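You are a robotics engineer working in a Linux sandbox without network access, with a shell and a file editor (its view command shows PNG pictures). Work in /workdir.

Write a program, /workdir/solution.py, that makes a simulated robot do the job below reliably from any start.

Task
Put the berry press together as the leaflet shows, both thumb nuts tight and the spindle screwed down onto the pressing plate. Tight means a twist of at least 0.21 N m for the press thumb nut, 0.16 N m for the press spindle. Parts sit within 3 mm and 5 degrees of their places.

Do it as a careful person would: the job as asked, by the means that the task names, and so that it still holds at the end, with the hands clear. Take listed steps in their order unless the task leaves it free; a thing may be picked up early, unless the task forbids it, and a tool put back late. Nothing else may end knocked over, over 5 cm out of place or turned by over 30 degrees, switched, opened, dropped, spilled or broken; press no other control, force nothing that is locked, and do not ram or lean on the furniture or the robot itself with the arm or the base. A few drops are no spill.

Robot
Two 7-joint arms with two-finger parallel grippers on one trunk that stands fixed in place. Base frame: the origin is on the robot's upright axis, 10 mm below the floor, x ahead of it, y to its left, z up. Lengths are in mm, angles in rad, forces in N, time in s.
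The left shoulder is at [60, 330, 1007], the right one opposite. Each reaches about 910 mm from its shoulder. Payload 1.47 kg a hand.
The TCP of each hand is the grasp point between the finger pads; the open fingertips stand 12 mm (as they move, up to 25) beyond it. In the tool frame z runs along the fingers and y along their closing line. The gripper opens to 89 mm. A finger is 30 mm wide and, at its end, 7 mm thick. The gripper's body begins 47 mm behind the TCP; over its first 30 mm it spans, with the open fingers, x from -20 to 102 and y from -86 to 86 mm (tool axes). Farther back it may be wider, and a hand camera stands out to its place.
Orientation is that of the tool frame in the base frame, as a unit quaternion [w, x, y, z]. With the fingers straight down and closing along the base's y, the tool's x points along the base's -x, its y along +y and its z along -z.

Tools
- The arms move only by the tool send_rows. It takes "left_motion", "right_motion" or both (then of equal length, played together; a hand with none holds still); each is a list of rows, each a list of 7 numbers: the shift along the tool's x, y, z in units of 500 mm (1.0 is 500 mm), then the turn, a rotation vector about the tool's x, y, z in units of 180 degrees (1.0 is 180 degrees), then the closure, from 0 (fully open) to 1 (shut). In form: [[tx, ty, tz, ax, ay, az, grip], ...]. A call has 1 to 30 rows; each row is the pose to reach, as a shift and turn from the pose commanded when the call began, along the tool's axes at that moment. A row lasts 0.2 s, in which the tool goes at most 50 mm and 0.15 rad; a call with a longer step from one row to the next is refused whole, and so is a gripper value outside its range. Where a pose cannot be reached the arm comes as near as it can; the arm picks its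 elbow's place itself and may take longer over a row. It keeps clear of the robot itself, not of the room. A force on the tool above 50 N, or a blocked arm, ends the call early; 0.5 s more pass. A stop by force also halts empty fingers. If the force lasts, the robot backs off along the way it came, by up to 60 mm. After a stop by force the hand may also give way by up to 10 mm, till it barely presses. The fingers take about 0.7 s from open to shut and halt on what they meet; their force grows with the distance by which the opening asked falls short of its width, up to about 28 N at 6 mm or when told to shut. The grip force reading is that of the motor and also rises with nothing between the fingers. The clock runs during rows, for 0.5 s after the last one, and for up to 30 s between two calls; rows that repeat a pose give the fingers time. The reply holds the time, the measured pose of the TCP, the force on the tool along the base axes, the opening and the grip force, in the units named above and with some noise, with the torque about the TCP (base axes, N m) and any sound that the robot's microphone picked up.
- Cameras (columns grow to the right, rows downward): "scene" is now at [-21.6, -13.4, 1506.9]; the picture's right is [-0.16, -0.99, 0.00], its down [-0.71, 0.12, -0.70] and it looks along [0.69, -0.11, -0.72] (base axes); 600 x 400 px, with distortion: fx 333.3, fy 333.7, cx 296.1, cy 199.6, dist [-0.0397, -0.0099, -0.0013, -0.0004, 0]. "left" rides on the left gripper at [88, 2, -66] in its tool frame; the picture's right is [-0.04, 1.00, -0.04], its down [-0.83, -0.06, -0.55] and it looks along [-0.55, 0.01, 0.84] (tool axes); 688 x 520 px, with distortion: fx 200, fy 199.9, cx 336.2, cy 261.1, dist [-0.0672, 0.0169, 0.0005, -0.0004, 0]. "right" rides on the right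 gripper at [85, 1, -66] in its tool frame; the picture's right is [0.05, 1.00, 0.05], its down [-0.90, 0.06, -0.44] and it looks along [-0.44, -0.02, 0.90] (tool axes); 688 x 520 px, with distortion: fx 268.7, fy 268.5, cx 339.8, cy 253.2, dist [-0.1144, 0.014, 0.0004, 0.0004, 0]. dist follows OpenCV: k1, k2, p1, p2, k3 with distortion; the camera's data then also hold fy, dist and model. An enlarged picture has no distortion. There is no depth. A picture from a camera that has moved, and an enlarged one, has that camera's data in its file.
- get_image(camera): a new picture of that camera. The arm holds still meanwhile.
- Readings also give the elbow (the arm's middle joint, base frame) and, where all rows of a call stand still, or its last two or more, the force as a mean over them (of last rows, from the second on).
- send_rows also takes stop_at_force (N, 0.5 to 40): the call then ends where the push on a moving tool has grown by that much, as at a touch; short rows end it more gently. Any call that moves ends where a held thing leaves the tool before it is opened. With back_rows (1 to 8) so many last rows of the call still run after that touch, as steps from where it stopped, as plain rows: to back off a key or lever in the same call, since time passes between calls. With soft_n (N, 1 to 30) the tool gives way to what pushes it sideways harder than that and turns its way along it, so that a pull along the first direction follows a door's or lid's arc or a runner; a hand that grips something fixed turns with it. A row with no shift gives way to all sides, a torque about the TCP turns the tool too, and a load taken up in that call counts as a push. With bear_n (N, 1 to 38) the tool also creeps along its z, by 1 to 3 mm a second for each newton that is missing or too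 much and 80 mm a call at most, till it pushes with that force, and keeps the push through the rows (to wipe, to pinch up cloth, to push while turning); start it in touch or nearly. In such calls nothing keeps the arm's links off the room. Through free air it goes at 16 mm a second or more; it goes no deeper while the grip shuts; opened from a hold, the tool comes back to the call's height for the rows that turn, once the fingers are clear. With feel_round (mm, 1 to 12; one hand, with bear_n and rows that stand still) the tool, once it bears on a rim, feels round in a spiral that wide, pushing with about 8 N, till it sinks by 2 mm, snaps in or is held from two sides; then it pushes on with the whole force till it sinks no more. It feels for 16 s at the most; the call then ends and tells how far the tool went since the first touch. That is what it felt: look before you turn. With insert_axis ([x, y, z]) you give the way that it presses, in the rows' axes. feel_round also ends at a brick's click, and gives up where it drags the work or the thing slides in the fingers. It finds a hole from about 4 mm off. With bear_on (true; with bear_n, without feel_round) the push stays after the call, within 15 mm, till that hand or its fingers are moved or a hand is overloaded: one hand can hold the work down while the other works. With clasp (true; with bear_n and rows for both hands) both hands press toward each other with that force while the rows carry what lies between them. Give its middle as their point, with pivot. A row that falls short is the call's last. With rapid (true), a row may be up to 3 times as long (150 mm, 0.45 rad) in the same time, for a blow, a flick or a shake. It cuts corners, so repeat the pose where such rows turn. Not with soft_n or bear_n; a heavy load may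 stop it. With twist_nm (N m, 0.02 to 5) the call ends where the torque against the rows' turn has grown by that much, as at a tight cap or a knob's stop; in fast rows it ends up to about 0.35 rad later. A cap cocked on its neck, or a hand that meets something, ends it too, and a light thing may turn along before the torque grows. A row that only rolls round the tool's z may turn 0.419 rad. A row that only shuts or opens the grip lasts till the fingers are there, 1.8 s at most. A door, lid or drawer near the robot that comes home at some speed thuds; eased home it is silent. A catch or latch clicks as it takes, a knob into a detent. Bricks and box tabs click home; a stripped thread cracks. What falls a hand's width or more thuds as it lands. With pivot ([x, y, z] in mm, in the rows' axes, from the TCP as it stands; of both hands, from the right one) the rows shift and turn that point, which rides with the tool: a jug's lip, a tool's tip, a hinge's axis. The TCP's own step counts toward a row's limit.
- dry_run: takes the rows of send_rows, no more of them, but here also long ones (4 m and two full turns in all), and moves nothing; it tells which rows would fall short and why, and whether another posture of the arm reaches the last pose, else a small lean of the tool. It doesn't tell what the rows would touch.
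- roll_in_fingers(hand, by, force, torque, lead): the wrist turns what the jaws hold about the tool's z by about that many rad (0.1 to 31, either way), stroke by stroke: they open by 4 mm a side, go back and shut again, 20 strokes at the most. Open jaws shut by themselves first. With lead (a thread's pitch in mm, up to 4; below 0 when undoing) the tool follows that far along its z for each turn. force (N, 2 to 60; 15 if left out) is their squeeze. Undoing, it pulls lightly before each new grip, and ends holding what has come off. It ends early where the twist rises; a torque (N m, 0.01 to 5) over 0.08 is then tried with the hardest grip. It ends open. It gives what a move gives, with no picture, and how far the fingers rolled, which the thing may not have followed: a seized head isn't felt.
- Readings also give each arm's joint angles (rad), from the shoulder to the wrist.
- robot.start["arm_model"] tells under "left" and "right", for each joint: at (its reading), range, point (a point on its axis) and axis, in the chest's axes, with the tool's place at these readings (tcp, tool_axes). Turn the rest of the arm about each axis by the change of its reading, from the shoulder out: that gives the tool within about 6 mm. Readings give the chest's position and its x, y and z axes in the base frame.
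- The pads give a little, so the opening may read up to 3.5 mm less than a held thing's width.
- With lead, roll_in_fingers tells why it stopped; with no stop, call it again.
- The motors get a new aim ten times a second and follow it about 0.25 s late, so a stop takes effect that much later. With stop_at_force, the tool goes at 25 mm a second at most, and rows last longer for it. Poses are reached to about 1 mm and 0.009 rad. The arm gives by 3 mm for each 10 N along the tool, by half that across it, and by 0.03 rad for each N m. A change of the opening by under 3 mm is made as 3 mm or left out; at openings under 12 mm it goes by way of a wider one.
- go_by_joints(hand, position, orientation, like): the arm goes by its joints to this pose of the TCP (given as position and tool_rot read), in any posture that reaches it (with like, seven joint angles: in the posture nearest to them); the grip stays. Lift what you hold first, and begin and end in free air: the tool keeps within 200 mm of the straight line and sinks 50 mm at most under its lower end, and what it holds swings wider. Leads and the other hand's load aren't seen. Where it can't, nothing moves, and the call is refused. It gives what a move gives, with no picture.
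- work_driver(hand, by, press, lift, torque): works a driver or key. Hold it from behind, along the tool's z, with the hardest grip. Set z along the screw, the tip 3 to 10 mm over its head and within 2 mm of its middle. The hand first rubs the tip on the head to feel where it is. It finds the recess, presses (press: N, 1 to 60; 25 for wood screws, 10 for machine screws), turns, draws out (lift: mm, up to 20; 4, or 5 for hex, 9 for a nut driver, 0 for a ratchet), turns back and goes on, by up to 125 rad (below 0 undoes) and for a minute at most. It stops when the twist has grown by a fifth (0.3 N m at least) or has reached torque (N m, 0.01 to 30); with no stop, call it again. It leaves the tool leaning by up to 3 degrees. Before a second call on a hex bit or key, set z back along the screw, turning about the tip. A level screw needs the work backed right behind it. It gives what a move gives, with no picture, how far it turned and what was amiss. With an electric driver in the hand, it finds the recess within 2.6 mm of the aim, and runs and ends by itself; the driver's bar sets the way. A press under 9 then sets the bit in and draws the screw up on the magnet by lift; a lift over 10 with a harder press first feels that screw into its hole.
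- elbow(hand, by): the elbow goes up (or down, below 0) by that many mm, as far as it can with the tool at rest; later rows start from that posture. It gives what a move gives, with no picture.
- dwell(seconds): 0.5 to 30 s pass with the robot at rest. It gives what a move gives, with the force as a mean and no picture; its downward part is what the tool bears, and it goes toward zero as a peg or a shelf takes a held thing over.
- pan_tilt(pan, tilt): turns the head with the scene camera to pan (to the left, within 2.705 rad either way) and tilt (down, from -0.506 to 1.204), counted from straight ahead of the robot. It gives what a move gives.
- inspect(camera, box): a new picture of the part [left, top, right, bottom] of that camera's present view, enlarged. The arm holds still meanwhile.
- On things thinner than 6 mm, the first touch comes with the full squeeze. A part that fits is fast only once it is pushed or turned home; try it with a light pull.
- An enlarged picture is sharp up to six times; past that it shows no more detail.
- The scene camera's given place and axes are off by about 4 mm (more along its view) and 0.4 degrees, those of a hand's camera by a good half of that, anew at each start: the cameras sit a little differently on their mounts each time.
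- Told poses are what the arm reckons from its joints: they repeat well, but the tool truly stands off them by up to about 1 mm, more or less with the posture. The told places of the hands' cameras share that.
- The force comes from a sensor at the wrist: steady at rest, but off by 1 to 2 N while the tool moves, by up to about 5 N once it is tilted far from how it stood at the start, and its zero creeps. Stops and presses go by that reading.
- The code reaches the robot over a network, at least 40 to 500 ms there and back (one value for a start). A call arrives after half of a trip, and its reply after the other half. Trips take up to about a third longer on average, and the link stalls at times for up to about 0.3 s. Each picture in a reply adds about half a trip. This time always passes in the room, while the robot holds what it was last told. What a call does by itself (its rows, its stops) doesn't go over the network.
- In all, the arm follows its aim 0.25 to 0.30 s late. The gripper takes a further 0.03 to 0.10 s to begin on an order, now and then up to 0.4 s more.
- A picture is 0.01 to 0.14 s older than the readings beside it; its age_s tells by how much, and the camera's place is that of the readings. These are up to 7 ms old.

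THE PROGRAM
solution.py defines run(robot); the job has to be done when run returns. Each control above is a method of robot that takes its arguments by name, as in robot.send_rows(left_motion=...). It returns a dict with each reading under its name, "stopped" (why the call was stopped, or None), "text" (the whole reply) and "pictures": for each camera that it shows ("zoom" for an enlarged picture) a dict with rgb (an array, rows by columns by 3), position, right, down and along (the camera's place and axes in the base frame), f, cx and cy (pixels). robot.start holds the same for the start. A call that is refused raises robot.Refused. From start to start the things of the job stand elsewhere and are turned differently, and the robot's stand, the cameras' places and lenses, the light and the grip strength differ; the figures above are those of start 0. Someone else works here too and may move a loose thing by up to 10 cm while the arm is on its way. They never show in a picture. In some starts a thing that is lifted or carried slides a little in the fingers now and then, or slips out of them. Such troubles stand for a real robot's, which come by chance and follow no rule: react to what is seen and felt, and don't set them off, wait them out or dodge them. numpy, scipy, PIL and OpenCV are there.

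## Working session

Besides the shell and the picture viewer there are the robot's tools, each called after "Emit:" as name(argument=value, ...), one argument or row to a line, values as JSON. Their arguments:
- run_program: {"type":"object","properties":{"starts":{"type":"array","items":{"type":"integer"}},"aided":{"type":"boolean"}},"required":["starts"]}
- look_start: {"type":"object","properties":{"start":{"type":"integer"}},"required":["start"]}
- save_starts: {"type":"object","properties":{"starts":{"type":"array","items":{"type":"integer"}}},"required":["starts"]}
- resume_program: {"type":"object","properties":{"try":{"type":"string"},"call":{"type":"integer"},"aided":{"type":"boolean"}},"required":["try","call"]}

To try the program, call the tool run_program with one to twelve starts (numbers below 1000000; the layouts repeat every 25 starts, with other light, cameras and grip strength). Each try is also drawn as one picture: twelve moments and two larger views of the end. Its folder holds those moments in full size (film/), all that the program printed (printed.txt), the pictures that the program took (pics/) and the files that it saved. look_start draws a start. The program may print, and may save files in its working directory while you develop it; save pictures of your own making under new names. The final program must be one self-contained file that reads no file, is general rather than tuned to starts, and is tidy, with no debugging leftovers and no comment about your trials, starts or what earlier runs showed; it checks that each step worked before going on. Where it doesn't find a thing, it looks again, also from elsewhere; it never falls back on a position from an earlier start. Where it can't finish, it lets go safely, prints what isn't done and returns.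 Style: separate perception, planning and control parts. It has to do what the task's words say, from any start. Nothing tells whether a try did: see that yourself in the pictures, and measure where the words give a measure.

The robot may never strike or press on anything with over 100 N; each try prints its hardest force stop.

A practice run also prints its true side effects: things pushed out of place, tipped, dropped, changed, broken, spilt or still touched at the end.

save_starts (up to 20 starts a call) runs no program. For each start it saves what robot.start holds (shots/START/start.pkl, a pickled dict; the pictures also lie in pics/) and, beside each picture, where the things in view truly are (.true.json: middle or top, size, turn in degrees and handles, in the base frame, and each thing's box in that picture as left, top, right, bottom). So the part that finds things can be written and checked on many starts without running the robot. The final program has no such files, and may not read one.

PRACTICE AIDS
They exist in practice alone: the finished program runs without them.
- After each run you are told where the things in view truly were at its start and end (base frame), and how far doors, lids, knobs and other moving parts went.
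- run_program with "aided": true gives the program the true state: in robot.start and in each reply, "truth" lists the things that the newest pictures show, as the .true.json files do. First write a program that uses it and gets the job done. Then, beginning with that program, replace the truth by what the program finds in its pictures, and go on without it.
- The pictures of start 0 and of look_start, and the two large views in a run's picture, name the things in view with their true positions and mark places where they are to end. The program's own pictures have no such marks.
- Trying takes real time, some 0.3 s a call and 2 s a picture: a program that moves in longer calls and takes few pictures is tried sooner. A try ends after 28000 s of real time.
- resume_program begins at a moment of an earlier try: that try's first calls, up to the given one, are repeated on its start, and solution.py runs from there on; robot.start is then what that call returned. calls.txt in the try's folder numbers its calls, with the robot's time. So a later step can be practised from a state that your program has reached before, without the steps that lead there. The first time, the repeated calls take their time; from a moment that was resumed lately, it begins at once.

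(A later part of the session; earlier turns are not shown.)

Emit:
run_program(
  starts=[0,1,2,4,6,7,8,9],
  aided=true,
)

```text
start 0: the program ran to its end; ended at 1296 s after 510 calls; force stops 0; side effects: none; picture: runs/022_start0/film.png
truly, at the start (base frame, mm): press pan middle [842.0, -128.0, 850.0], turned -103.0 degrees; basket stave middle [590.0, 188.0, 811.0], turned 89.0 degrees; basket stave middle [588.0, 104.0, 811.0], turned 89.0 degrees; basket stave middle [634.0, 187.0, 811.0], turned 89.0 degrees; basket stave middle [632.0, 103.0, 811.0], turned 89.0 degrees; basket stave middle [679.0, 186.0, 811.0], turned -91.0 degrees; basket stave middle [677.0, 102.0, 811.0], turned -91.0 degrees; basket stave middle [724.0, 185.0, 811.0], turned -91.0 degrees; basket stave middle [722.0, 101.0, 811.0], turned -91.0 degrees; basket hoop middle [715.0, -503.0, 772.0], turned -91.0 degrees; pressing plate middle [759.0, -320.0, 813.0], turned 143.0 degrees; press beam middle [599.0, -409.0, 785.0], turned -109.0 degrees; press thumb nut middle [591.0, 275.0, 770.0], turned -139.0 degrees; press thumb nut middle [597.0, 335.0, 758.0], turned -88.0 degrees; press spindle middle [656.0, 309.0, 772.0], turned 106.0 degrees
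truly, at the end (base frame, mm): press pan middle [601.0, -93.0, 850.0], turned -99.0 degrees; basket stave middle [600.0, -38.0, 842.0], turned -166.0 degrees; basket stave middle [629.0, -153.0, 842.0], turned 14.0 degrees; basket stave middle [563.0, -65.0, 842.0], turned 59.0 degrees; basket stave middle [666.0, -126.0, 842.0], turned 59.0 degrees; basket stave middle [557.0, -109.0, 842.0], turned -76.0 degrees; basket stave middle [584.0, -146.0, 842.0], turned -31.0 degrees; basket stave middle [645.0, -44.0, 842.0], turned -31.0 degrees; basket stave middle [672.0, -81.0, 842.0], turned -76.0 degrees; basket hoop middle [615.0, -95.0, 885.0], turned -10.0 degrees; pressing plate middle [616.0, -95.0, 860.0], turned 166.0 degrees; press beam middle [615.0, -94.0, 930.0], turned -99.0 degrees; press thumb nut middle [599.0, -198.0, 944.0], turned 120.0 degrees; press thumb nut middle [630.0, 8.0, 944.0], turned -178.0 degrees; press spindle middle [615.0, -94.0, 958.0], turned 65.0 degrees; hoop board middle [675.0, -434.0, 762.0], turned -91.0 degrees
the fingers met something on their way to the spindle; looking again
The press is together, with the nuts and the spindle tight.
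real 1604s cpu 77s

start 1: the program ran to its end; ended at 1171 s after 576 calls; force stops 0; side effects: none; picture: runs/022_start1/film.png
truly, at the start (base frame, mm): press pan middle [880.0, -122.0, 828.0], turned -89.0 degrees; basket stave middle [567.0, 205.0, 791.0], turned 92.0 degrees; basket stave middle [572.0, 126.0, 791.0], turned -85.0 degrees; basket stave middle [592.0, 221.0, 791.0], turned 93.0 degrees; basket stave middle [613.0, 128.0, 791.0], turned 93.0 degrees; basket stave middle [650.0, 209.0, 791.0], turned -87.0 degrees; basket stave middle [655.0, 131.0, 791.0], turned -87.0 degrees; basket stave middle [692.0, 212.0, 791.0], turned -87.0 degrees; basket stave middle [696.0, 133.0, 791.0], turned -87.0 degrees; basket hoop middle [756.0, -478.0, 754.0], turned -89.0 degrees; pressing plate middle [755.0, -323.0, 792.0], turned -89.0 degrees; press beam middle [638.0, -434.0, 766.0], turned -78.0 degrees; press thumb nut middle [632.0, 365.0, 741.0], turned -107.0 degrees; press thumb nut middle [626.0, 265.0, 752.0], turned -170.0 degrees; press spindle middle [766.0, 300.0, 754.0], turned 168.0 degrees
truly, at the end (base frame, mm): press pan middle [606.0, -83.0, 828.0], turned -100.0 degrees; basket stave middle [666.0, -114.0, 820.0], turned 58.0 degrees; basket stave middle [631.0, -139.0, 820.0], turned -167.0 degrees; basket stave middle [673.0, -73.0, 820.0], turned 102.0 degrees; basket stave middle [589.0, -132.0, 820.0], turned 148.0 degrees; basket stave middle [606.0, -31.0, 820.0], turned 13.0 degrees; basket stave middle [572.0, -55.0, 820.0], turned -122.0 degrees; basket stave middle [565.0, -97.0, 820.0], turned -77.0 degrees; basket stave middle [648.0, -39.0, 820.0], turned -32.0 degrees; basket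 hoop middle [620.0, -85.0, 860.0], turned -77.0 degrees; pressing plate middle [620.0, -85.0, 837.0], turned -76.0 degrees; press beam middle [619.0, -84.0, 902.0], turned 80.0 degrees; press thumb nut middle [634.0, 366.0, 741.0], turned -102.0 degrees; press thumb nut middle [635.0, 11.0, 915.0], turned 111.0 degrees; press spindle middle [766.0, 299.0, 754.0], turned 170.0 degrees
the stave wouldn't go in; looking again
the nut wouldn't go in; looking again
the nut isn't where it should be; looking again
Stopping: no hand can bring the nut to its place
Not done: 1 x nut not in place, 1 x spindle not in place
real 1404s cpu 92s

start 2: the program ran to its end; ended at 1352 s after 506 calls; force stops 0; side effects: none; picture: runs/022_start2/film.png
truly, at the start (base frame, mm): press pan middle [776.0, -61.0, 843.0], turned -78.0 degrees; basket stave middle [560.0, 237.0, 805.0], turned 94.0 degrees; basket stave middle [548.0, 141.0, 805.0], turned 91.0 degrees; basket stave middle [603.0, 240.0, 805.0], turned 94.0 degrees; basket stave middle [609.0, 158.0, 805.0], turned 94.0 degrees; basket stave middle [646.0, 243.0, 805.0], turned -86.0 degrees; basket stave middle [652.0, 161.0, 805.0], turned -86.0 degrees; basket stave middle [690.0, 246.0, 805.0], turned -86.0 degrees; basket stave middle [695.0, 164.0, 805.0], turned -86.0 degrees; basket hoop middle [744.0, -444.0, 767.0], turned -86.0 degrees; pressing plate middle [736.0, -278.0, 807.0], turned -86.0 degrees; press beam middle [612.0, -357.0, 780.0], turned 94.0 degrees; press thumb nut middle [730.0, 348.0, 764.0], turned -8.0 degrees; press thumb nut middle [562.0, 368.0, 753.0], turned -73.0 degrees; press spindle middle [668.0, 395.0, 761.0], turned -62.0 degrees
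truly, at the end (base frame, mm): press pan middle [592.0, -71.0, 843.0], turned -86.0 degrees; basket stave middle [580.0, -17.0, 835.0], turned -153.0 degrees; basket stave middle [631.0, -121.0, 835.0], turned 27.0 degrees; basket stave middle [553.0, -95.0, 835.0], turned 117.0 degrees; basket stave middle [660.0, -89.0, 835.0], turned 72.0 degrees; basket stave middle [550.0, -52.0, 835.0], turned -109.0 degrees; basket stave middle [623.0, -15.0, 835.0], turned -18.0 degrees; basket stave middle [657.0, -44.0, 835.0], turned -64.0 degrees; basket stave middle [587.0, -125.0, 835.0], turned -19.0 degrees; basket hoop middle [606.0, -69.0, 877.0], turned -71.0 degrees; pressing plate middle [605.0, -70.0, 853.0], turned -59.0 degrees; press beam middle [606.0, -70.0, 921.0], turned -86.0 degrees; press thumb nut middle [598.0, 31.0, 934.0], turned 1.0 degrees; press thumb nut middle [612.0, -171.0, 934.0], turned -61.0 degrees; press spindle middle [606.0, -70.0, 947.0], turned 52.0 degrees
the fingers met something on their way to the spindle; looking again
The press is together, with the nuts and the spindle tight.
real 1759s cpu 68s

start 4: the program ran to its end; ended at 1503 s after 540 calls; force stops 0; side effects: none; picture: runs/022_start4/film.png
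truly, at the start (base frame, mm): press pan middle [759.0, -95.0, 828.0], turned -80.0 degrees; basket stave middle [536.0, 213.0, 790.0], turned 95.0 degrees; basket stave middle [544.0, 122.0, 790.0], turned 95.0 degrees; basket stave middle [579.0, 216.0, 790.0], turned 93.0 degrees; basket stave middle [586.0, 135.0, 790.0], turned 95.0 degrees; basket stave middle [622.0, 220.0, 790.0], turned -85.0 degrees; basket stave middle [630.0, 138.0, 790.0], turned -85.0 degrees; basket stave middle [666.0, 224.0, 790.0], turned -85.0 degrees; basket stave middle [673.0, 142.0, 790.0], turned -85.0 degrees; basket hoop middle [735.0, -464.0, 752.0], turned -85.0 degrees; pressing plate middle [723.0, -300.0, 792.0], turned -85.0 degrees; press beam middle [593.0, -418.0, 765.0], turned 97.0 degrees; press thumb nut middle [604.0, 265.0, 749.0], turned -25.0 degrees; press thumb nut middle [626.0, 345.0, 738.0], turned 100.0 degrees; press spindle middle [533.0, 383.0, 746.0], turned -156.0 degrees
truly, at the end (base frame, mm): press pan middle [569.0, -68.0, 828.0], turned -98.0 degrees; basket stave middle [612.0, -20.0, 820.0], turned 149.0 degrees; basket stave middle [597.0, -126.0, 820.0], turned 14.0 degrees; basket stave middle [553.0, -120.0, 820.0], turned 149.0 degrees; basket stave middle [632.0, -99.0, 820.0], turned 59.0 degrees; basket stave middle [533.0, -41.0, 820.0], turned -121.0 degrees; basket stave middle [527.0, -84.0, 820.0], turned -76.0 degrees; basket stave middle [568.0, -14.0, 820.0], turned 14.0 degrees; basket stave middle [639.0, -56.0, 820.0], turned -76.0 degrees; basket hoop middle [583.0, -69.0, 862.0], turned -37.0 degrees; pressing plate middle [583.0, -70.0, 838.0], turned -59.0 degrees; press beam middle [583.0, -70.0, 906.0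], turned -98.0 degrees; press thumb nut middle [597.0, 30.0, 919.0], turned -8.0 degrees; press thumb nut middle [568.0, -170.0, 919.0], turned 103.0 degrees; press spindle middle [583.0, -70.0, 932.0], turned 131.0 degrees
the fingers met something on their way to the nut; looking again
the fingers met something on their way to the nut; looking again
the fingers met something on their way to the nut; looking again
Not done: 1 x stave not in place
real 1868s cpu 90s

start 6: the program ran to its end; ended at 1217 s after 508 calls; force stops 0; side effects: none; picture: runs/022_start6/film.png
truly, at the start (base frame, mm): press pan middle [822.0, -138.0, 833.0], turned -89.0 degrees; basket stave middle [592.0, 183.0, 796.0], turned 91.0 degrees; basket stave middle [592.0, 104.0, 796.0], turned 91.0 degrees; basket stave middle [633.0, 183.0, 796.0], turned 91.0 degrees; basket stave middle [634.0, 104.0, 796.0], turned 91.0 degrees; basket stave middle [675.0, 183.0, 796.0], turned -89.0 degrees; basket stave middle [676.0, 105.0, 796.0], turned -89.0 degrees; basket stave middle [716.0, 184.0, 796.0], turned -89.0 degrees; basket stave middle [717.0, 105.0, 796.0], turned -89.0 degrees; basket hoop middle [730.0, -517.0, 760.0], turned -96.0 degrees; pressing plate middle [750.0, -347.0, 798.0], turned -96.0 degrees; press beam middle [626.0, -423.0, 772.0], turned 91.0 degrees; press thumb nut middle [678.0, 305.0, 747.0], turned 72.0 degrees; press thumb nut middle [721.0, 252.0, 758.0], turned -43.0 degrees; press spindle middle [585.0, 281.0, 760.0], turned 104.0 degrees
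truly, at the end (base frame, mm): press pan middle [602.0, -93.0, 833.0], turned -104.0 degrees; basket stave middle [669.0, -87.0, 825.0], turned 99.0 degrees; basket stave middle [623.0, -150.0, 825.0], turned 9.0 degrees; basket stave middle [570.0, -63.0, 825.0], turned 54.0 degrees; basket stave middle [660.0, -128.0, 825.0], turned 54.0 degrees; basket stave middle [606.0, -41.0, 825.0], turned 9.0 degrees; basket stave middle [560.0, -105.0, 825.0], turned -81.0 degrees; basket stave middle [582.0, -140.0, 825.0], turned -36.0 degrees; basket stave middle [647.0, -51.0, 825.0], turned -36.0 degrees; basket hoop middle [615.0, -96.0, 865.0], turned 4.0 degrees; pressing plate middle [615.0, -94.0, 842.0], turned -64.0 degrees; press beam middle [615.0, -95.0, 907.0], turned -104.0 degrees; press thumb nut middle [592.0, -190.0, 920.0], turned -44.0 degrees; press thumb nut middle [637.0, -1.0, 920.0], turned -24.0 degrees; press spindle middle [615.0, -95.0, 933.0], turned 103.0 degrees; hoop board middle [694.0, -438.0, 750.0], turned -96.0 degrees
The press is together, with the nuts and the spindle tight.
real 1638s cpu 62s

start 7: the program ran to its end; ended at 1340 s after 502 calls; force stops 0; side effects: none; picture: runs/022_start7/film.png
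truly, at the start (base frame, mm): press pan middle [843.0, -185.0, 829.0], turned -95.0 degrees; basket stave middle [563.0, 145.0, 792.0], turned 89.0 degrees; basket stave middle [579.0, 70.0, 792.0], turned 89.0 degrees; basket stave middle [623.0, 149.0, 792.0], turned 89.0 degrees; basket stave middle [621.0, 69.0, 792.0], turned 89.0 degrees; basket stave middle [665.0, 148.0, 792.0], turned -91.0 degrees; basket stave middle [664.0, 69.0, 792.0], turned -91.0 degrees; basket stave middle [707.0, 148.0, 792.0], turned -91.0 degrees; basket stave middle [706.0, 68.0, 792.0], turned -91.0 degrees; basket hoop middle [717.0, -542.0, 754.0], turned -88.0 degrees; pressing plate middle [674.0, -394.0, 792.0], turned -105.0 degrees; press beam middle [599.0, -491.0, 766.0], turned 106.0 degrees; press thumb nut middle [706.0, 305.0, 741.0], turned 18.0 degrees; press thumb nut middle [613.0, 211.0, 752.0], turned -144.0 degrees; press spindle middle [577.0, 304.0, 749.0], turned 134.0 degrees
truly, at the end (base frame, mm): press pan middle [596.0, -122.0, 829.0], turned -104.0 degrees; basket stave middle [617.0, -181.0, 821.0], turned 8.0 degrees; basket stave middle [655.0, -159.0, 821.0], turned 53.0 degrees; basket stave middle [554.0, -133.0, 821.0], turned 98.0 degrees; basket stave middle [663.0, -117.0, 821.0], turned -82.0 degrees; basket stave middle [601.0, -69.0, 821.0], turned 8.0 degrees; basket stave middle [564.0, -91.0, 821.0], turned -127.0 degrees; basket stave middle [641.0, -82.0, 821.0], turned -37.0 degrees; basket stave middle [575.0, -170.0, 821.0], turned -37.0 degrees; basket hoop middle [611.0, -124.0, 862.0], turned -173.0 degrees; pressing plate middle [610.0, -126.0, 838.0], turned -74.0 degrees; press beam middle [610.0, -125.0, 904.0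], turned -104.0 degrees; press thumb nut middle [634.0, -30.0, 917.0], turned -114.0 degrees; press thumb nut middle [585.0, -220.0, 917.0], turned 98.0 degrees; press spindle middle [610.0, -125.0, 930.0], turned -11.0 degrees; hoop board middle [674.0, -473.0, 744.0], turned -88.0 degrees
The press is together, with the nuts and the spindle tight.
real 1624s cpu 62s

start 8: the program ran to its end; ended at 1219 s after 554 calls; force stops 0; side effects: none; picture: runs/022_start8/film.png
truly, at the start (base frame, mm): press pan middle [793.0, -232.0, 848.0], turned -87.0 degrees; basket stave middle [555.0, 89.0, 809.0], turned 84.0 degrees; basket stave middle [546.0, 6.0, 809.0], turned 84.0 degrees; basket stave middle [599.0, 85.0, 809.0], turned 84.0 degrees; basket stave middle [571.0, -8.0, 809.0], turned 86.0 degrees; basket stave middle [643.0, 80.0, 809.0], turned -96.0 degrees; basket stave middle [634.0, -3.0, 809.0], turned -96.0 degrees; basket stave middle [687.0, 75.0, 809.0], turned -96.0 degrees; basket stave middle [678.0, -8.0, 809.0], turned -96.0 degrees; basket hoop middle [650.0, -590.0, 769.0], turned -94.0 degrees; pressing plate middle [664.0, -436.0, 809.0], turned -94.0 degrees; press beam middle [514.0, -532.0, 781.0], turned 74.0 degrees; press thumb nut middle [647.0, 145.0, 768.0], turned -55.0 degrees; press thumb nut middle [551.0, 236.0, 756.0], turned 133.0 degrees; press spindle middle [537.0, 174.0, 771.0], turned 133.0 degrees; hoop board middle [613.0, -519.0, 759.0], turned -94.0 degrees
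truly, at the end (base frame, mm): press pan middle [572.0, -188.0, 848.0], turned -102.0 degrees; basket stave middle [635.0, -224.0, 840.0], turned 56.0 degrees; basket stave middle [644.0, -180.0, 840.0], turned -79.0 degrees; basket stave middle [619.0, -142.0, 840.0], turned -34.0 degrees; basket stave middle [528.0, -202.0, 840.0], turned 101.0 degrees; basket stave middle [537.0, -158.0, 840.0], turned -124.0 degrees; basket stave middle [597.0, -249.0, 840.0], turned -169.0 degrees; basket stave middle [575.0, -133.0, 840.0], turned 11.0 degrees; basket stave middle [553.0, -239.0, 840.0], turned 146.0 degrees; basket hoop middle [587.0, -190.0, 882.0], turned -59.0 degrees; pressing plate middle [586.0, -191.0, 858.0], turned -72.0 degrees; press beam middle [586.0, -191.0, 927.0], turned -102.0 degrees; press thumb nut middle [607.0, -90.0, 941.0], turned 158.0 degrees; press thumb nut middle [565.0, -292.0, 941.0], turned 40.0 degrees; press spindle middle [586.0, -191.0, 954.0], turned 159.0 degrees; hoop board middle [613.0, -519.0, 759.0], turned -94.0 degrees
the fingers met something on their way to the spindle; looking again
The press is together, with the nuts and the spindle tight.
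real 1604s cpu 81s

start 9: the program ran to its end; ended at 1124 s after 476 calls; force stops 0; side effects: none; picture: runs/022_start9/film.png
truly, at the start (base frame, mm): press pan middle [815.0, -90.0, 837.0], turned -88.0 degrees; basket stave middle [596.0, 214.0, 801.0], turned 91.0 degrees; basket stave middle [597.0, 135.0, 801.0], turned 91.0 degrees; basket stave middle [638.0, 214.0, 801.0], turned 91.0 degrees; basket stave middle [639.0, 135.0, 801.0], turned 91.0 degrees; basket stave middle [680.0, 215.0, 801.0], turned -89.0 degrees; basket stave middle [681.0, 136.0, 801.0], turned -89.0 degrees; basket stave middle [722.0, 216.0, 801.0], turned -89.0 degrees; basket stave middle [723.0, 136.0, 801.0], turned -89.0 degrees; basket hoop middle [751.0, -451.0, 764.0], turned -86.0 degrees; pressing plate middle [775.0, -271.0, 802.0], turned 173.0 degrees; press beam middle [604.0, -389.0, 776.0], turned 108.0 degrees; press thumb nut middle [638.0, 367.0, 750.0], turned -156.0 degrees; press thumb nut middle [779.0, 367.0, 750.0], turned 61.0 degrees; press spindle middle [744.0, 275.0, 798.0], turned 119.0 degrees
truly, at the end (base frame, mm): press pan middle [601.0, -85.0, 837.0], turned -93.0 degrees; basket stave middle [561.0, -104.0, 829.0], turned 110.0 degrees; basket stave middle [632.0, -138.0, 829.0], turned 20.0 degrees; basket stave middle [563.0, -62.0, 829.0], turned 64.0 degrees; basket stave middle [664.0, -109.0, 829.0], turned 64.0 degrees; basket stave middle [638.0, -35.0, 829.0], turned -25.0 degrees; basket stave middle [594.0, -33.0, 829.0], turned 20.0 degrees; basket stave middle [590.0, -135.0, 829.0], turned -25.0 degrees; basket stave middle [666.0, -66.0, 829.0], turned -70.0 degrees; basket hoop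 middle [614.0, -85.0, 870.0], turned 23.0 degrees; pressing plate middle [614.0, -85.0, 846.0], turned -167.0 degrees; press beam middle [614.0, -85.0, 912.0], turned -93.0 degrees; press thumb nut middle [618.0, 12.0, 925.0], turned 114.0 degrees; press thumb nut middle [609.0, -183.0, 925.0], turned 6.0 degrees; press spindle middle [614.0, -85.0, 938.0], turned -26.0 degrees
The press is together, with the nuts and the spindle tight.
real 1465s cpu 62s
```

```bash
cd /workdir && wc -l src/*.py dev/*.py && ls runs | tail -20
```

```text
   146 src/a_geometry.py
   286 src/b_shapes.py
   428 src/c_perception.py
   333 src/d_planning.py
   176 src/e_control.py
   375 src/f_job.py
    30 dev/armtest.py
   102 dev/base0.py
     8 dev/ed.py
    28 dev/m1.py
    13 dev/m2.py
    21 dev/m3.py
    42 dev/m4.py
    30 dev/m5.py
    28 dev/m6.py
    33 dev/m7.py
    30 dev/m8.py
    80 dev/meas.py
    17 dev/p1.py
    13 dev/p2.py
     7 dev/p3.py
    36 dev/p4.py
    13 dev/p5.py
    12 dev/p6.py
     7 dev/p7.py
    78 dev/recorder.py
    10 dev/show.py
    28 dev/t1.py
    26 dev/t2.py
    23 dev/t3.py
    42 dev/t4.py
    14 dev/t5.py
    45 dev/t6.py
    37 dev/t7.py
    64 dev/t8.py
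    35 dev/t9.py
    46 dev/tools.py
    20 dev/x_small.py
     8 dev/x_survey.py
  2770 total
018_start7
018_start8
019_start0
019_start10
019_start11
019_start3
019_start5
020_start1
020_start10
020_start3
020_start5
021_start3
022_start0
022_start1
022_start2
022_start4
022_start6
022_start7
022_start8
022_start9
```

```bash
cd /workdir && cat src/a_geometry.py src/b_shapes.py
```

```text
"""Puts the berry press together: staves, hoop, plate, beam, thumb nuts, spindle.

The file has six parts: geometry, the shapes of the things, perception, planning,
control, and the job that uses them. Lengths are in mm, angles in rad, poses are
4 x 4 matrices in the base frame.
"""
import collections
import contextlib
import copy
import itertools

import cv2
import numpy as np
from scipy.optimize import linear_sum_assignment
from scipy.spatial import cKDTree
from scipy.spatial.transform import Rotation

# ======================================================================================
# Geometry
# ======================================================================================

X, Y, Z = np.eye(3)
DEG = np.pi / 180
HANDS = ("left", "right")


def norm(v):
    return np.linalg.norm(v, axis=-1)


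def unit(v):
    return v / np.maximum(norm(v), 1e-12)[..., None]


def dot(a, b):
    return (a * b).sum(-1)


def wrap(angle):
    return (angle + np.pi) % (2 * np.pi) - np.pi


def heading(v):
    return np.arctan2(v[..., 1], v[..., 0])


def towards(angle):
    """The level unit vector(s) with this heading."""
    return np.stack([np.cos(angle), np.sin(angle), np.zeros_like(angle, float)], -1)


def shift(*offset):
    pose = np.eye(4)
    pose[:3, 3] = np.ravel(offset)
    return pose


def turn(rotation_vector):
    pose = np.eye(4)
    pose[:3, :3] = cv2.Rodrigues(np.asarray(rotation_vector, float))[0]
    return pose


def frame(origin, z, x):
    """The pose with this z axis and with its x axis as near to x as can be."""
    pose = shift(origin)
    z = unit(np.asarray(z, float))
    y = unit(np.cross(z, x))
    pose[:3, :3] = np.column_stack([np.cross(y, z), y, z])
    return pose


def inverse(pose):
    return np.linalg.inv(pose)


def apply(pose, points):
    return points @ pose[:3, :3].T + pose[:3, 3]


def origin(pose):
    return pose[..., :3, 3]


def axis(pose, k):
    return pose[..., :3, k]


def rotation_vector(pose):
    return Rotation.from_matrix(pose[:3, :3]).as_rotvec()


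def angle_between(a, b):
    return np.arccos(np.clip(dot(unit(a), unit(b)), -1, 1))


def swing(a, b):
    """The shortest rotation vector that takes direction a to direction b."""
    return unit(np.cross(a, b)) * angle_between(a, b)


class Prism:
    """A convex solid: an anticlockwise outline in the xy plane of a pose, from low to high."""

    def __init__(self, outline, low, high, pose=np.eye(4)):
        self.ring = np.column_stack([np.asarray(outline, float)[:, :2], np.zeros(len(outline))])
        self.low, self.high, self.pose = low, high, pose
        sides = unit(np.cross(np.roll(self.ring, -1, 0) - self.ring, Z))
        self.normals = np.vstack([sides, Z, -Z]) @ pose[:3, :3].T
        self.offsets = np.r_[dot(sides, self.ring), high, -low] + self.normals @ origin(pose)
        self.corners = apply(pose, np.vstack([self.ring + Z * low, self.ring + Z * high]))

    def skin(self, step=5.0):
        """Points all over the surface."""
        def between(a, b):
            return np.linspace(a, b, int(np.linalg.norm(b - a) / step) + 2)

        rim = np.vstack([between(a, b)[:-1] for a, b in zip(self.ring, np.roll(self.ring, -1, 0))])
        low, high = self.ring.min(0), self.ring.max(0)
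        cap = np.stack(np.meshgrid(between(low[0], high[0]), between(low[1], high[1]), 0), -1).reshape(-1, 3)
        layers = [rim + Z * z for z in between(self.low, self.high)] + [cap + Z * self.low, cap + Z * self.high]
        points = apply(self.pose, np.vstack(layers))
        return points[self.distance(points) < 0.01]

    def distance(self, points):
        """About how far the points are outside; negative inside."""
        return (points @ self.normals.T - self.offsets).max(-1)

    def hides(self, points, eye, grow):
        """Which points can't be seen from the eye, with the solid grown by so much."""
        outside = points @ self.normals.T - self.offsets - grow
        rate = (eye - points) @ self.normals.T + 1e-9
        cross = -outside / rate
        enter = np.where(rate < 0, cross, 0).max(1, initial=0)
        leave = np.where(rate > 0, cross, 1).min(1, initial=1)
        return enter < leave


def box(xs, ys, zs, pose=np.eye(4)):
    (x0, x1), (y0, y1), (z0, z1) = sorted(xs), sorted(ys), sorted(zs)
    return Prism([(x0, y0), (x1, y0), (x1, y1), (x0, y1)], z0, z1, pose)


def drum(radius, low, high, pose=np.eye(4), sides=16):
    return Prism(radius * towards(np.arange(sides) * 2 * np.pi / sides), low, high, pose)



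# ======================================================================================
# The shapes of the things, at their nominal size
# ======================================================================================

BOARD_TOP, RAIL_TOP, SOCKET_TOP = 12.0, 34.0, 47.0
GROOVES, SOCKET = (0.0, 45.0, 90.0, 135.0), (181.0, 112.5)
SLOT_RADIUS, SLOT_FLOOR, PAN_FLOOR, SPOUT = 59.7, 42.7, 61.6, (-117.0, 0.0, 40.0)
POST_RADIUS, POST_SHOULDER, POST_TOP = 105.0, 169.2, 202.5
SLOT_ANGLES = (22.5 + 45 * np.arange(8)) * DEG
STAVE_LENGTH, HOOP_HEIGHT, HOOP_DEPTH = 100.0, 19.3, 16.0
BEAM_HEIGHT, BUSH_TOP, NUT_HEIGHT, PLATE_HEIGHT = 18.0, 24.0, 16.0, 100.3
KNOB_FOOT, KNOB_TOP = 75.0, 95.0


def line(a, b, step=6.0):
    """Samples (point, direction) of a straight edge."""
    a, b = np.array(a, float), np.array(b, float)
    count = max(1, round(norm(b - a) / step))
    points = a + (b - a) * ((np.arange(count) + 0.5) / count)[:, None]
    return np.hstack([points, np.tile(unit(b - a), (count, 1))])


def loop(outline, z, step=6.0):
    corners = [(x, y, z) for x, y, *_ in outline]
    return np.vstack([line(a, b, step) for a, b in zip(corners, corners[1:] + corners[:1])])


def oblong(xs, ys):
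    return [(xs[0], ys[0]), (xs[1], ys[0]), (xs[1], ys[1]), (xs[0], ys[1])]


def octagon(apothem):
    return apothem / np.cos(22.5 * DEG) * towards(45 * DEG * np.arange(8))


def circle(radius, z, step=6.0, at=(0, 0)):
    out = towards(np.linspace(0, 2 * np.pi, round(2 * np.pi * radius / step), endpoint=False))
    return np.hstack([radius * out + (*at, z), np.cross(Z, out)])


class Shape:
    """A kind of thing in its own frame, whose origin is under its middle when it stands upright.

    edges are samples of its sharp edges; rods are its upright round parts, each given as
    (x, y, radius, low, high, samples), whose outline depends on where they are seen from.
    """

    def __init__(self, edges, rods, solids, step=5.0):
        self.edges, self.solids = np.vstack(edges), solids
        self.rods = np.array([(x, y, z, radius) for x, y, radius, low, high, count in rods
                              for z in np.linspace(low, high, count)]).reshape(-1, 4)
        self.skin = np.vstack([solid.skin(step) for solid in solids])
        self.bounds = np.column_stack([self.skin.min(0), self.skin.max(0)])
        self.middle = self.bounds.mean(1)
        self.radius = norm(self.skin - self.middle).max()

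    def outline(self, eye):
        """The edge samples that the thing doesn't itself hide from the eye."""
        centres, radii = self.rods[:, :3], self.rods[:, 3:]
        to_eye = (eye - centres) * (1, 1, 0)
        cosine = np.minimum(radii / norm(to_eye + 1e-9)[:, None], 1)
        front, side = unit(to_eye) * cosine, np.cross(Z, unit(to_eye)) * np.sqrt(1 - cosine**2)
        rims = np.vstack([centres + radii * (front + side), centres + radii * (front - side)])
        samples = np.vstack([self.edges, np.hstack([rims, np.tile(Z, (len(rims), 1))])])
        hidden = np.any([solid.hides(samples[:, :3], eye, -0.5) for solid in self.solids], 0)
        end_on = abs(dot(unit(eye - samples[:, :3]), samples[:, 3:])) > 0.98
        return samples[~hidden & ~end_on]


def pan_shape():
    edges = [circle(89.9, 58.5, 10), circle(85.6, 58.5, 10), loop(octagon(52.7), PAN_FLOOR),
             loop(octagon(65.3), 58.7, 18), loop(octagon(70.5), 57.7, 18)]
    for out, side in itertools.product(towards(SLOT_ANGLES), (-1.15, 1.15)):
        edges.append(line(14 * out + side * np.cross(Z, out) + PAN_FLOOR * Z,
                          42 * out + side * np.cross(Z, out) + PAN_FLOOR * Z, 9))
    rods, solids = [], [drum(90, 30, 57.5), Prism(octagon(52.7), 55, PAN_FLOOR), box((-118, -88), (-12, 12), (32, 50))]
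    for y in (-POST_RADIUS, POST_RADIUS):
        edges.append(circle(2.95, POST_TOP, 2.3, (0, y)))
        rods += [(0, y, 6.95, 75, 160, 10), (0, y, 3.8, 174, 198, 5)]
        solids += [box((-11, 11), (y * 0.84, y * 1.12), (32, 57.5)), drum(7, 55, POST_SHOULDER, shift(0, y, 0)),
                   drum(3.5, POST_SHOULDER, POST_TOP, shift(0, y, 0), 8)]
    return Shape(edges, rods, solids)


def rack_shape():
    """The board with grooves for the staves and a socket for the spindle; its origin is under the first groove."""
    board = oblong((-25, 225), (-96.5, 153))
    edges = [loop(board, BOARD_TOP - 1, 10), circle(16, SOCKET_TOP, 5, SOCKET), circle(8, SOCKET_TOP, 4, SOCKET)]
    solids = [Prism(board, 0, BOARD_TOP - 0.5), drum(16, BOARD_TOP, SOCKET_TOP, shift(*SOCKET, 0))]
    for x, side in itertools.product(GROOVES, (-9, 9)):
        rail = oblong((x + side - 3, x + side + 3), (-72, 72))
        edges.append(loop(rail, RAIL_TOP, 16))
        solids.append(Prism(rail, BOARD_TOP, RAIL_TOP))
    return Shape(edges, [], solids)


def leaflet_shape():
    lean = turn(29 * DEG * Y)
    corners = apply(lean, np.array([(0, -213, 2), (0, 213, 2), (0, 213, 307), (0, -213, 307)], float))
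    edges = [line(a, b, 12) for a, b in zip(corners, np.roll(corners, -1, 0))]
    return Shape(edges, [], [box((0, 4), (-213, 213), (2, 307), lean)], 12)


def stave_shape():
    section, end = oblong((-20, 20), (-5, 5)), oblong((-18, 18), (-3, 3))
    edges = [loop(end, z, 4) for z in (0, STAVE_LENGTH)] + [loop(section, z, 3) for z in (2.8, STAVE_LENGTH - 2.8)]
    edges += [line((x, y, 5), (x, y, STAVE_LENGTH - 5), 8) for x, y in section]
    return Shape(edges, [], [Prism(section, 2.8, STAVE_LENGTH - 2.8), Prism(end, 0, STAVE_LENGTH)])


def hoop_shape():
    edges = [circle(73.6, HOOP_HEIGHT, 7), circle(55.6, HOOP_HEIGHT, 7)]
    piece = np.vstack([74 * towards(np.array([-15, 0, 15]) * DEG), 57.6 * towards(np.array([15, -15]) * DEG)])
    return Shape(edges, [], [Prism(piece, 0, HOOP_HEIGHT, turn(k * 30 * DEG * Z)) for k in range(12)])


def plate_shape():
    edges = [circle(51.7, 16), circle(51.7, 2, 12), circle(15.75, PLATE_HEIGHT, 3)]
    return Shape(edges, [(0, 0, 17.8, 25, 90, 10)], [drum(52, 0, 16, sides=24), drum(18, 16, PLATE_HEIGHT - 2)])


def beam_shape():
    bar = oblong((-16, 16), (-122, 122))
    edges = [loop(bar, BEAM_HEIGHT), loop(bar, 0, 12), circle(14.1, BUSH_TOP, 4), circle(9.05, BUSH_TOP, 4)]
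    edges += [circle(4.5, BEAM_HEIGHT, 2.3, (0, y)) for y in (-POST_RADIUS, POST_RADIUS)]
    return Shape(edges, [], [Prism(bar, 0, BEAM_HEIGHT), drum(14, BEAM_HEIGHT, BUSH_TOP)])


def nut_shape():
    edges = [circle(14.8, NUT_HEIGHT, 3), circle(4.1, NUT_HEIGHT, 1.6), circle(14.8, 4, 4), circle(7, 0, 2), circle(4.1, 0, 2)]
    return Shape(edges, [(0, 0, 15, 7, 13, 2)], [drum(15, 4, NUT_HEIGHT), drum(7, 0, 4)])


def spindle_shape():
    angles = np.linspace(0, 2 * np.pi, 36, endpoint=False)
    lobes = (23.45 + 1.7 * np.cos(6 * angles))[:, None] * towards(angles)
    rings = [(0.9, KNOB_FOOT), (1, KNOB_FOOT + 2.5), (1, KNOB_TOP - 3), (0.855, KNOB_TOP)]
    edges = [loop(share * lobes, z) for share, z in rings] + [circle(4.5, 0.5, 2)]
    rods = [(0, 0, 6.65, 14, 70, 24), (0, 0, 5.6, 3, 8, 4)] + [(x, y, 7, 80, 89, 2) for x, y, _ in 18.1 * towards(angles[::6])]
    knob = [Prism(lobes[::6], KNOB_FOOT + 2.5, KNOB_TOP - 3), Prism(0.86 * lobes[::6], KNOB_FOOT, KNOB_TOP)]
    return Shape(edges, rods, [drum(5.6, 0, KNOB_FOOT)] + knob)


PARTS = ("stave", "hoop", "plate", "beam", "nut", "spindle")  # in the leaflet's order
SHAPES = {"pan": pan_shape(), "rack": rack_shape(), "leaflet": leaflet_shape(), "stave": stave_shape(),
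          "hoop": hoop_shape(), "plate": plate_shape(), "beam": beam_shape(), "nut": nut_shape(),
          "spindle": spindle_shape()}


class Thing:
    """A thing in the room: its kind, its pose, and its size as a share of the nominal one."""

    def __init__(self, kind, pose, size):
        self.kind, self.shape, self.pose, self.size = kind, SHAPES[kind], pose, size
        self.match, self.seen = 0.0, 0  # the share of its edge samples that were last found, and how many were in view

    def at(self, pose):
        return Thing(self.kind, pose, self.size)

    def world(self, points):
        return apply(self.pose, self.size * np.asarray(points, float))

    def local(self, points):
        return (points - origin(self.pose)) @ self.pose[:3, :3] / self.size

    @property
    def middle(self):
        return self.world(self.shape.middle)

    @property
    def skin(self):
        return self.world(self.shape.skin)

    def outline(self, eye):
        samples = self.shape.outline(self.local(eye))
        return self.world(samples[:, :3]), samples[:, 3:] @ self.pose[:3, :3].T

    def distance(self, points):
        local = self.local(points)
        return self.size * np.min([solid.distance(local) for solid in self.shape.solids], 0)

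    def hides(self, points, eye):
        hidden = norm(np.cross(self.middle - points, unit(eye - points))) < self.size * self.shape.radius
        if hidden.any():
            near, eye = self.local(points[hidden]), self.local(eye)
            hidden[hidden] = np.any([solid.hides(near, eye, -0.3) for solid in self.shape.solids], 0)
        return hidden


class Seat:
    """A place on a base thing that takes another from above; the last so many mm of the way in are narrow."""

    def __init__(self, base, nominal, depth):
        self.base, self.nominal, self.depth = base, nominal, depth * base.size

    @property
    def pose(self):
        return self.base.pose @ shift(origin(self.nominal) * (self.base.size - 1)) @ self.nominal


class Scene:
    """What is known of the table and of the things on it."""

    def __init__(self):
        self.things = []
        self.fitted = {}  # the things that are in their places in the press, with their poses in the pan's frame
        self.table, self.size = 740.0, 0.96
        self.table_edge = None
        self.ghosts = []  # things that were seen, but that the fingers didn't find
        self.setbacks = collections.Counter()  # how often a (kind, hand, tilt of the grasp) has gone wrong

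    def all(self, kind):
        return [thing for thing in self.things if thing.kind == kind]

    def one(self, kind):
        return self.all(kind)[0]

    def lacks(self, kind):
        """How many things of this kind are still to be found."""
        return {"stave": len(SLOT_ANGLES), "nut": 2}.get(kind, 1) - len(self.all(kind))

    def without(self, *things):
        return [thing for thing in self.things if thing not in things]

    def loose(self, *kinds):
        """The parts, of these kinds or of any, that aren't in the press yet."""
        return [thing for thing in self.things if thing.kind in (kinds or PARTS) and thing not in self.fitted]

    def forget(self, *things):
        self.things = self.without(*things)
        self.fitted = {thing: pose for thing, pose in self.fitted.items() if thing in self.things}

    def note_fitted(self, thing):
        self.fitted[thing] = inverse(self.one("pan").pose) @ thing.pose

    def follow_pan(self):
        for thing, pose in self.fitted.items():
            thing.pose = self.one("pan").pose @ pose

    def seats(self, kind):
        """Where the leaflet puts the things of this kind; a nut and the spindle before they are screwed down."""
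        pan, basket_top = self.one("pan"), SLOT_FLOOR + STAVE_LENGTH
        if kind == "stave":
            slot = shift(SLOT_RADIUS, 0, SLOT_FLOOR) @ turn(np.pi / 2 * Z)
            return [Seat(pan, turn(angle * Z) @ slot, PAN_FLOOR - SLOT_FLOOR) for angle in SLOT_ANGLES]
        if kind == "nut":
            return [Seat(pan, shift(0, y, POST_TOP - 4.6), 4.6) for y in (-POST_RADIUS, POST_RADIUS)]
        if kind == "spindle":
            return [Seat(self.one("beam"), shift(0, 0, BUSH_TOP - 10.7), 10.7)]
        foot, rim = {"hoop": (basket_top - HOOP_DEPTH, basket_top), "beam": (POST_SHOULDER, POST_TOP),
                     "plate": (PAN_FLOOR, basket_top - HOOP_DEPTH + HOOP_HEIGHT)}[kind]
        return [Seat(pan, shift(0, 0, foot), rim - foot)]

    def free_seats(self, kind):
        taken = [thing.middle for thing in self.fitted if thing.kind == kind]
        return [seat for seat in self.seats(kind) if all(norm((origin(seat.pose) - middle)[:2]) > 12 for middle in taken)]

    def depth_on_table(self, points):
        """How far the points lie behind the table's front edge."""
        if self.table_edge is None:
            return np.full(np.shape(points)[:-1], np.inf)
        return dot(points - origin(self.table_edge), axis(self.table_edge, 0))


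SHOULDER = {"left": np.array([60.0, 330, 1007]), "right": np.array([60.0, -330, 1007])}
UPPER_ARM, FOREARM, FOREARM_BEND, WRIST_OFFSET, HAND_LENGTH = 297.7, 351.2, 12.75 * DEG, 76.0, 247.0
WIDEST = 89.0


def fingertips(gap):
    """How far the fingertips stand beyond the TCP at this opening."""
    return np.sqrt(55**2 - (gap / 2 - 9) ** 2) - 30


def hand_boxes(gap):
    """The hand as boxes ((x range), (y range), (z range)) in the tool frame."""
    face, tip = gap / 2, fingertips(gap)
    finger = [((-15, 15), (face, face + 7), (tip - 40, tip)), ((-9, 9), (face, face + 14), (tip - 40, tip - 8)),
              ((-14, 14), (face, face + 18), (-47, tip - 36)), ((-8, 8), (face, face + 32), (-60, tip - 46)),
              ((-8, 8), (face, 54 + 0.74 * face), (-88, tip - 59))]
    body = [((-23, 28), (-53, 53), (-75, -46)), ((-31, 33), (-53, 53), (-110, -75)), ((-38, 38), (-55, 55), (-185, -110)),
            ((-48, 48), (-48, 48), (-290, -185)), ((-56, -30), (-20, 20), (-132, -86))]
    camera = [((72, 109), (-15, 15), (-98, -63)), ((30, 80), (-6, 6), (-127, -88))]
    return np.array(finger + [(xs, (-ys[1], -ys[0]), zs) for xs, ys, zs in finger] + body + camera, float)
```

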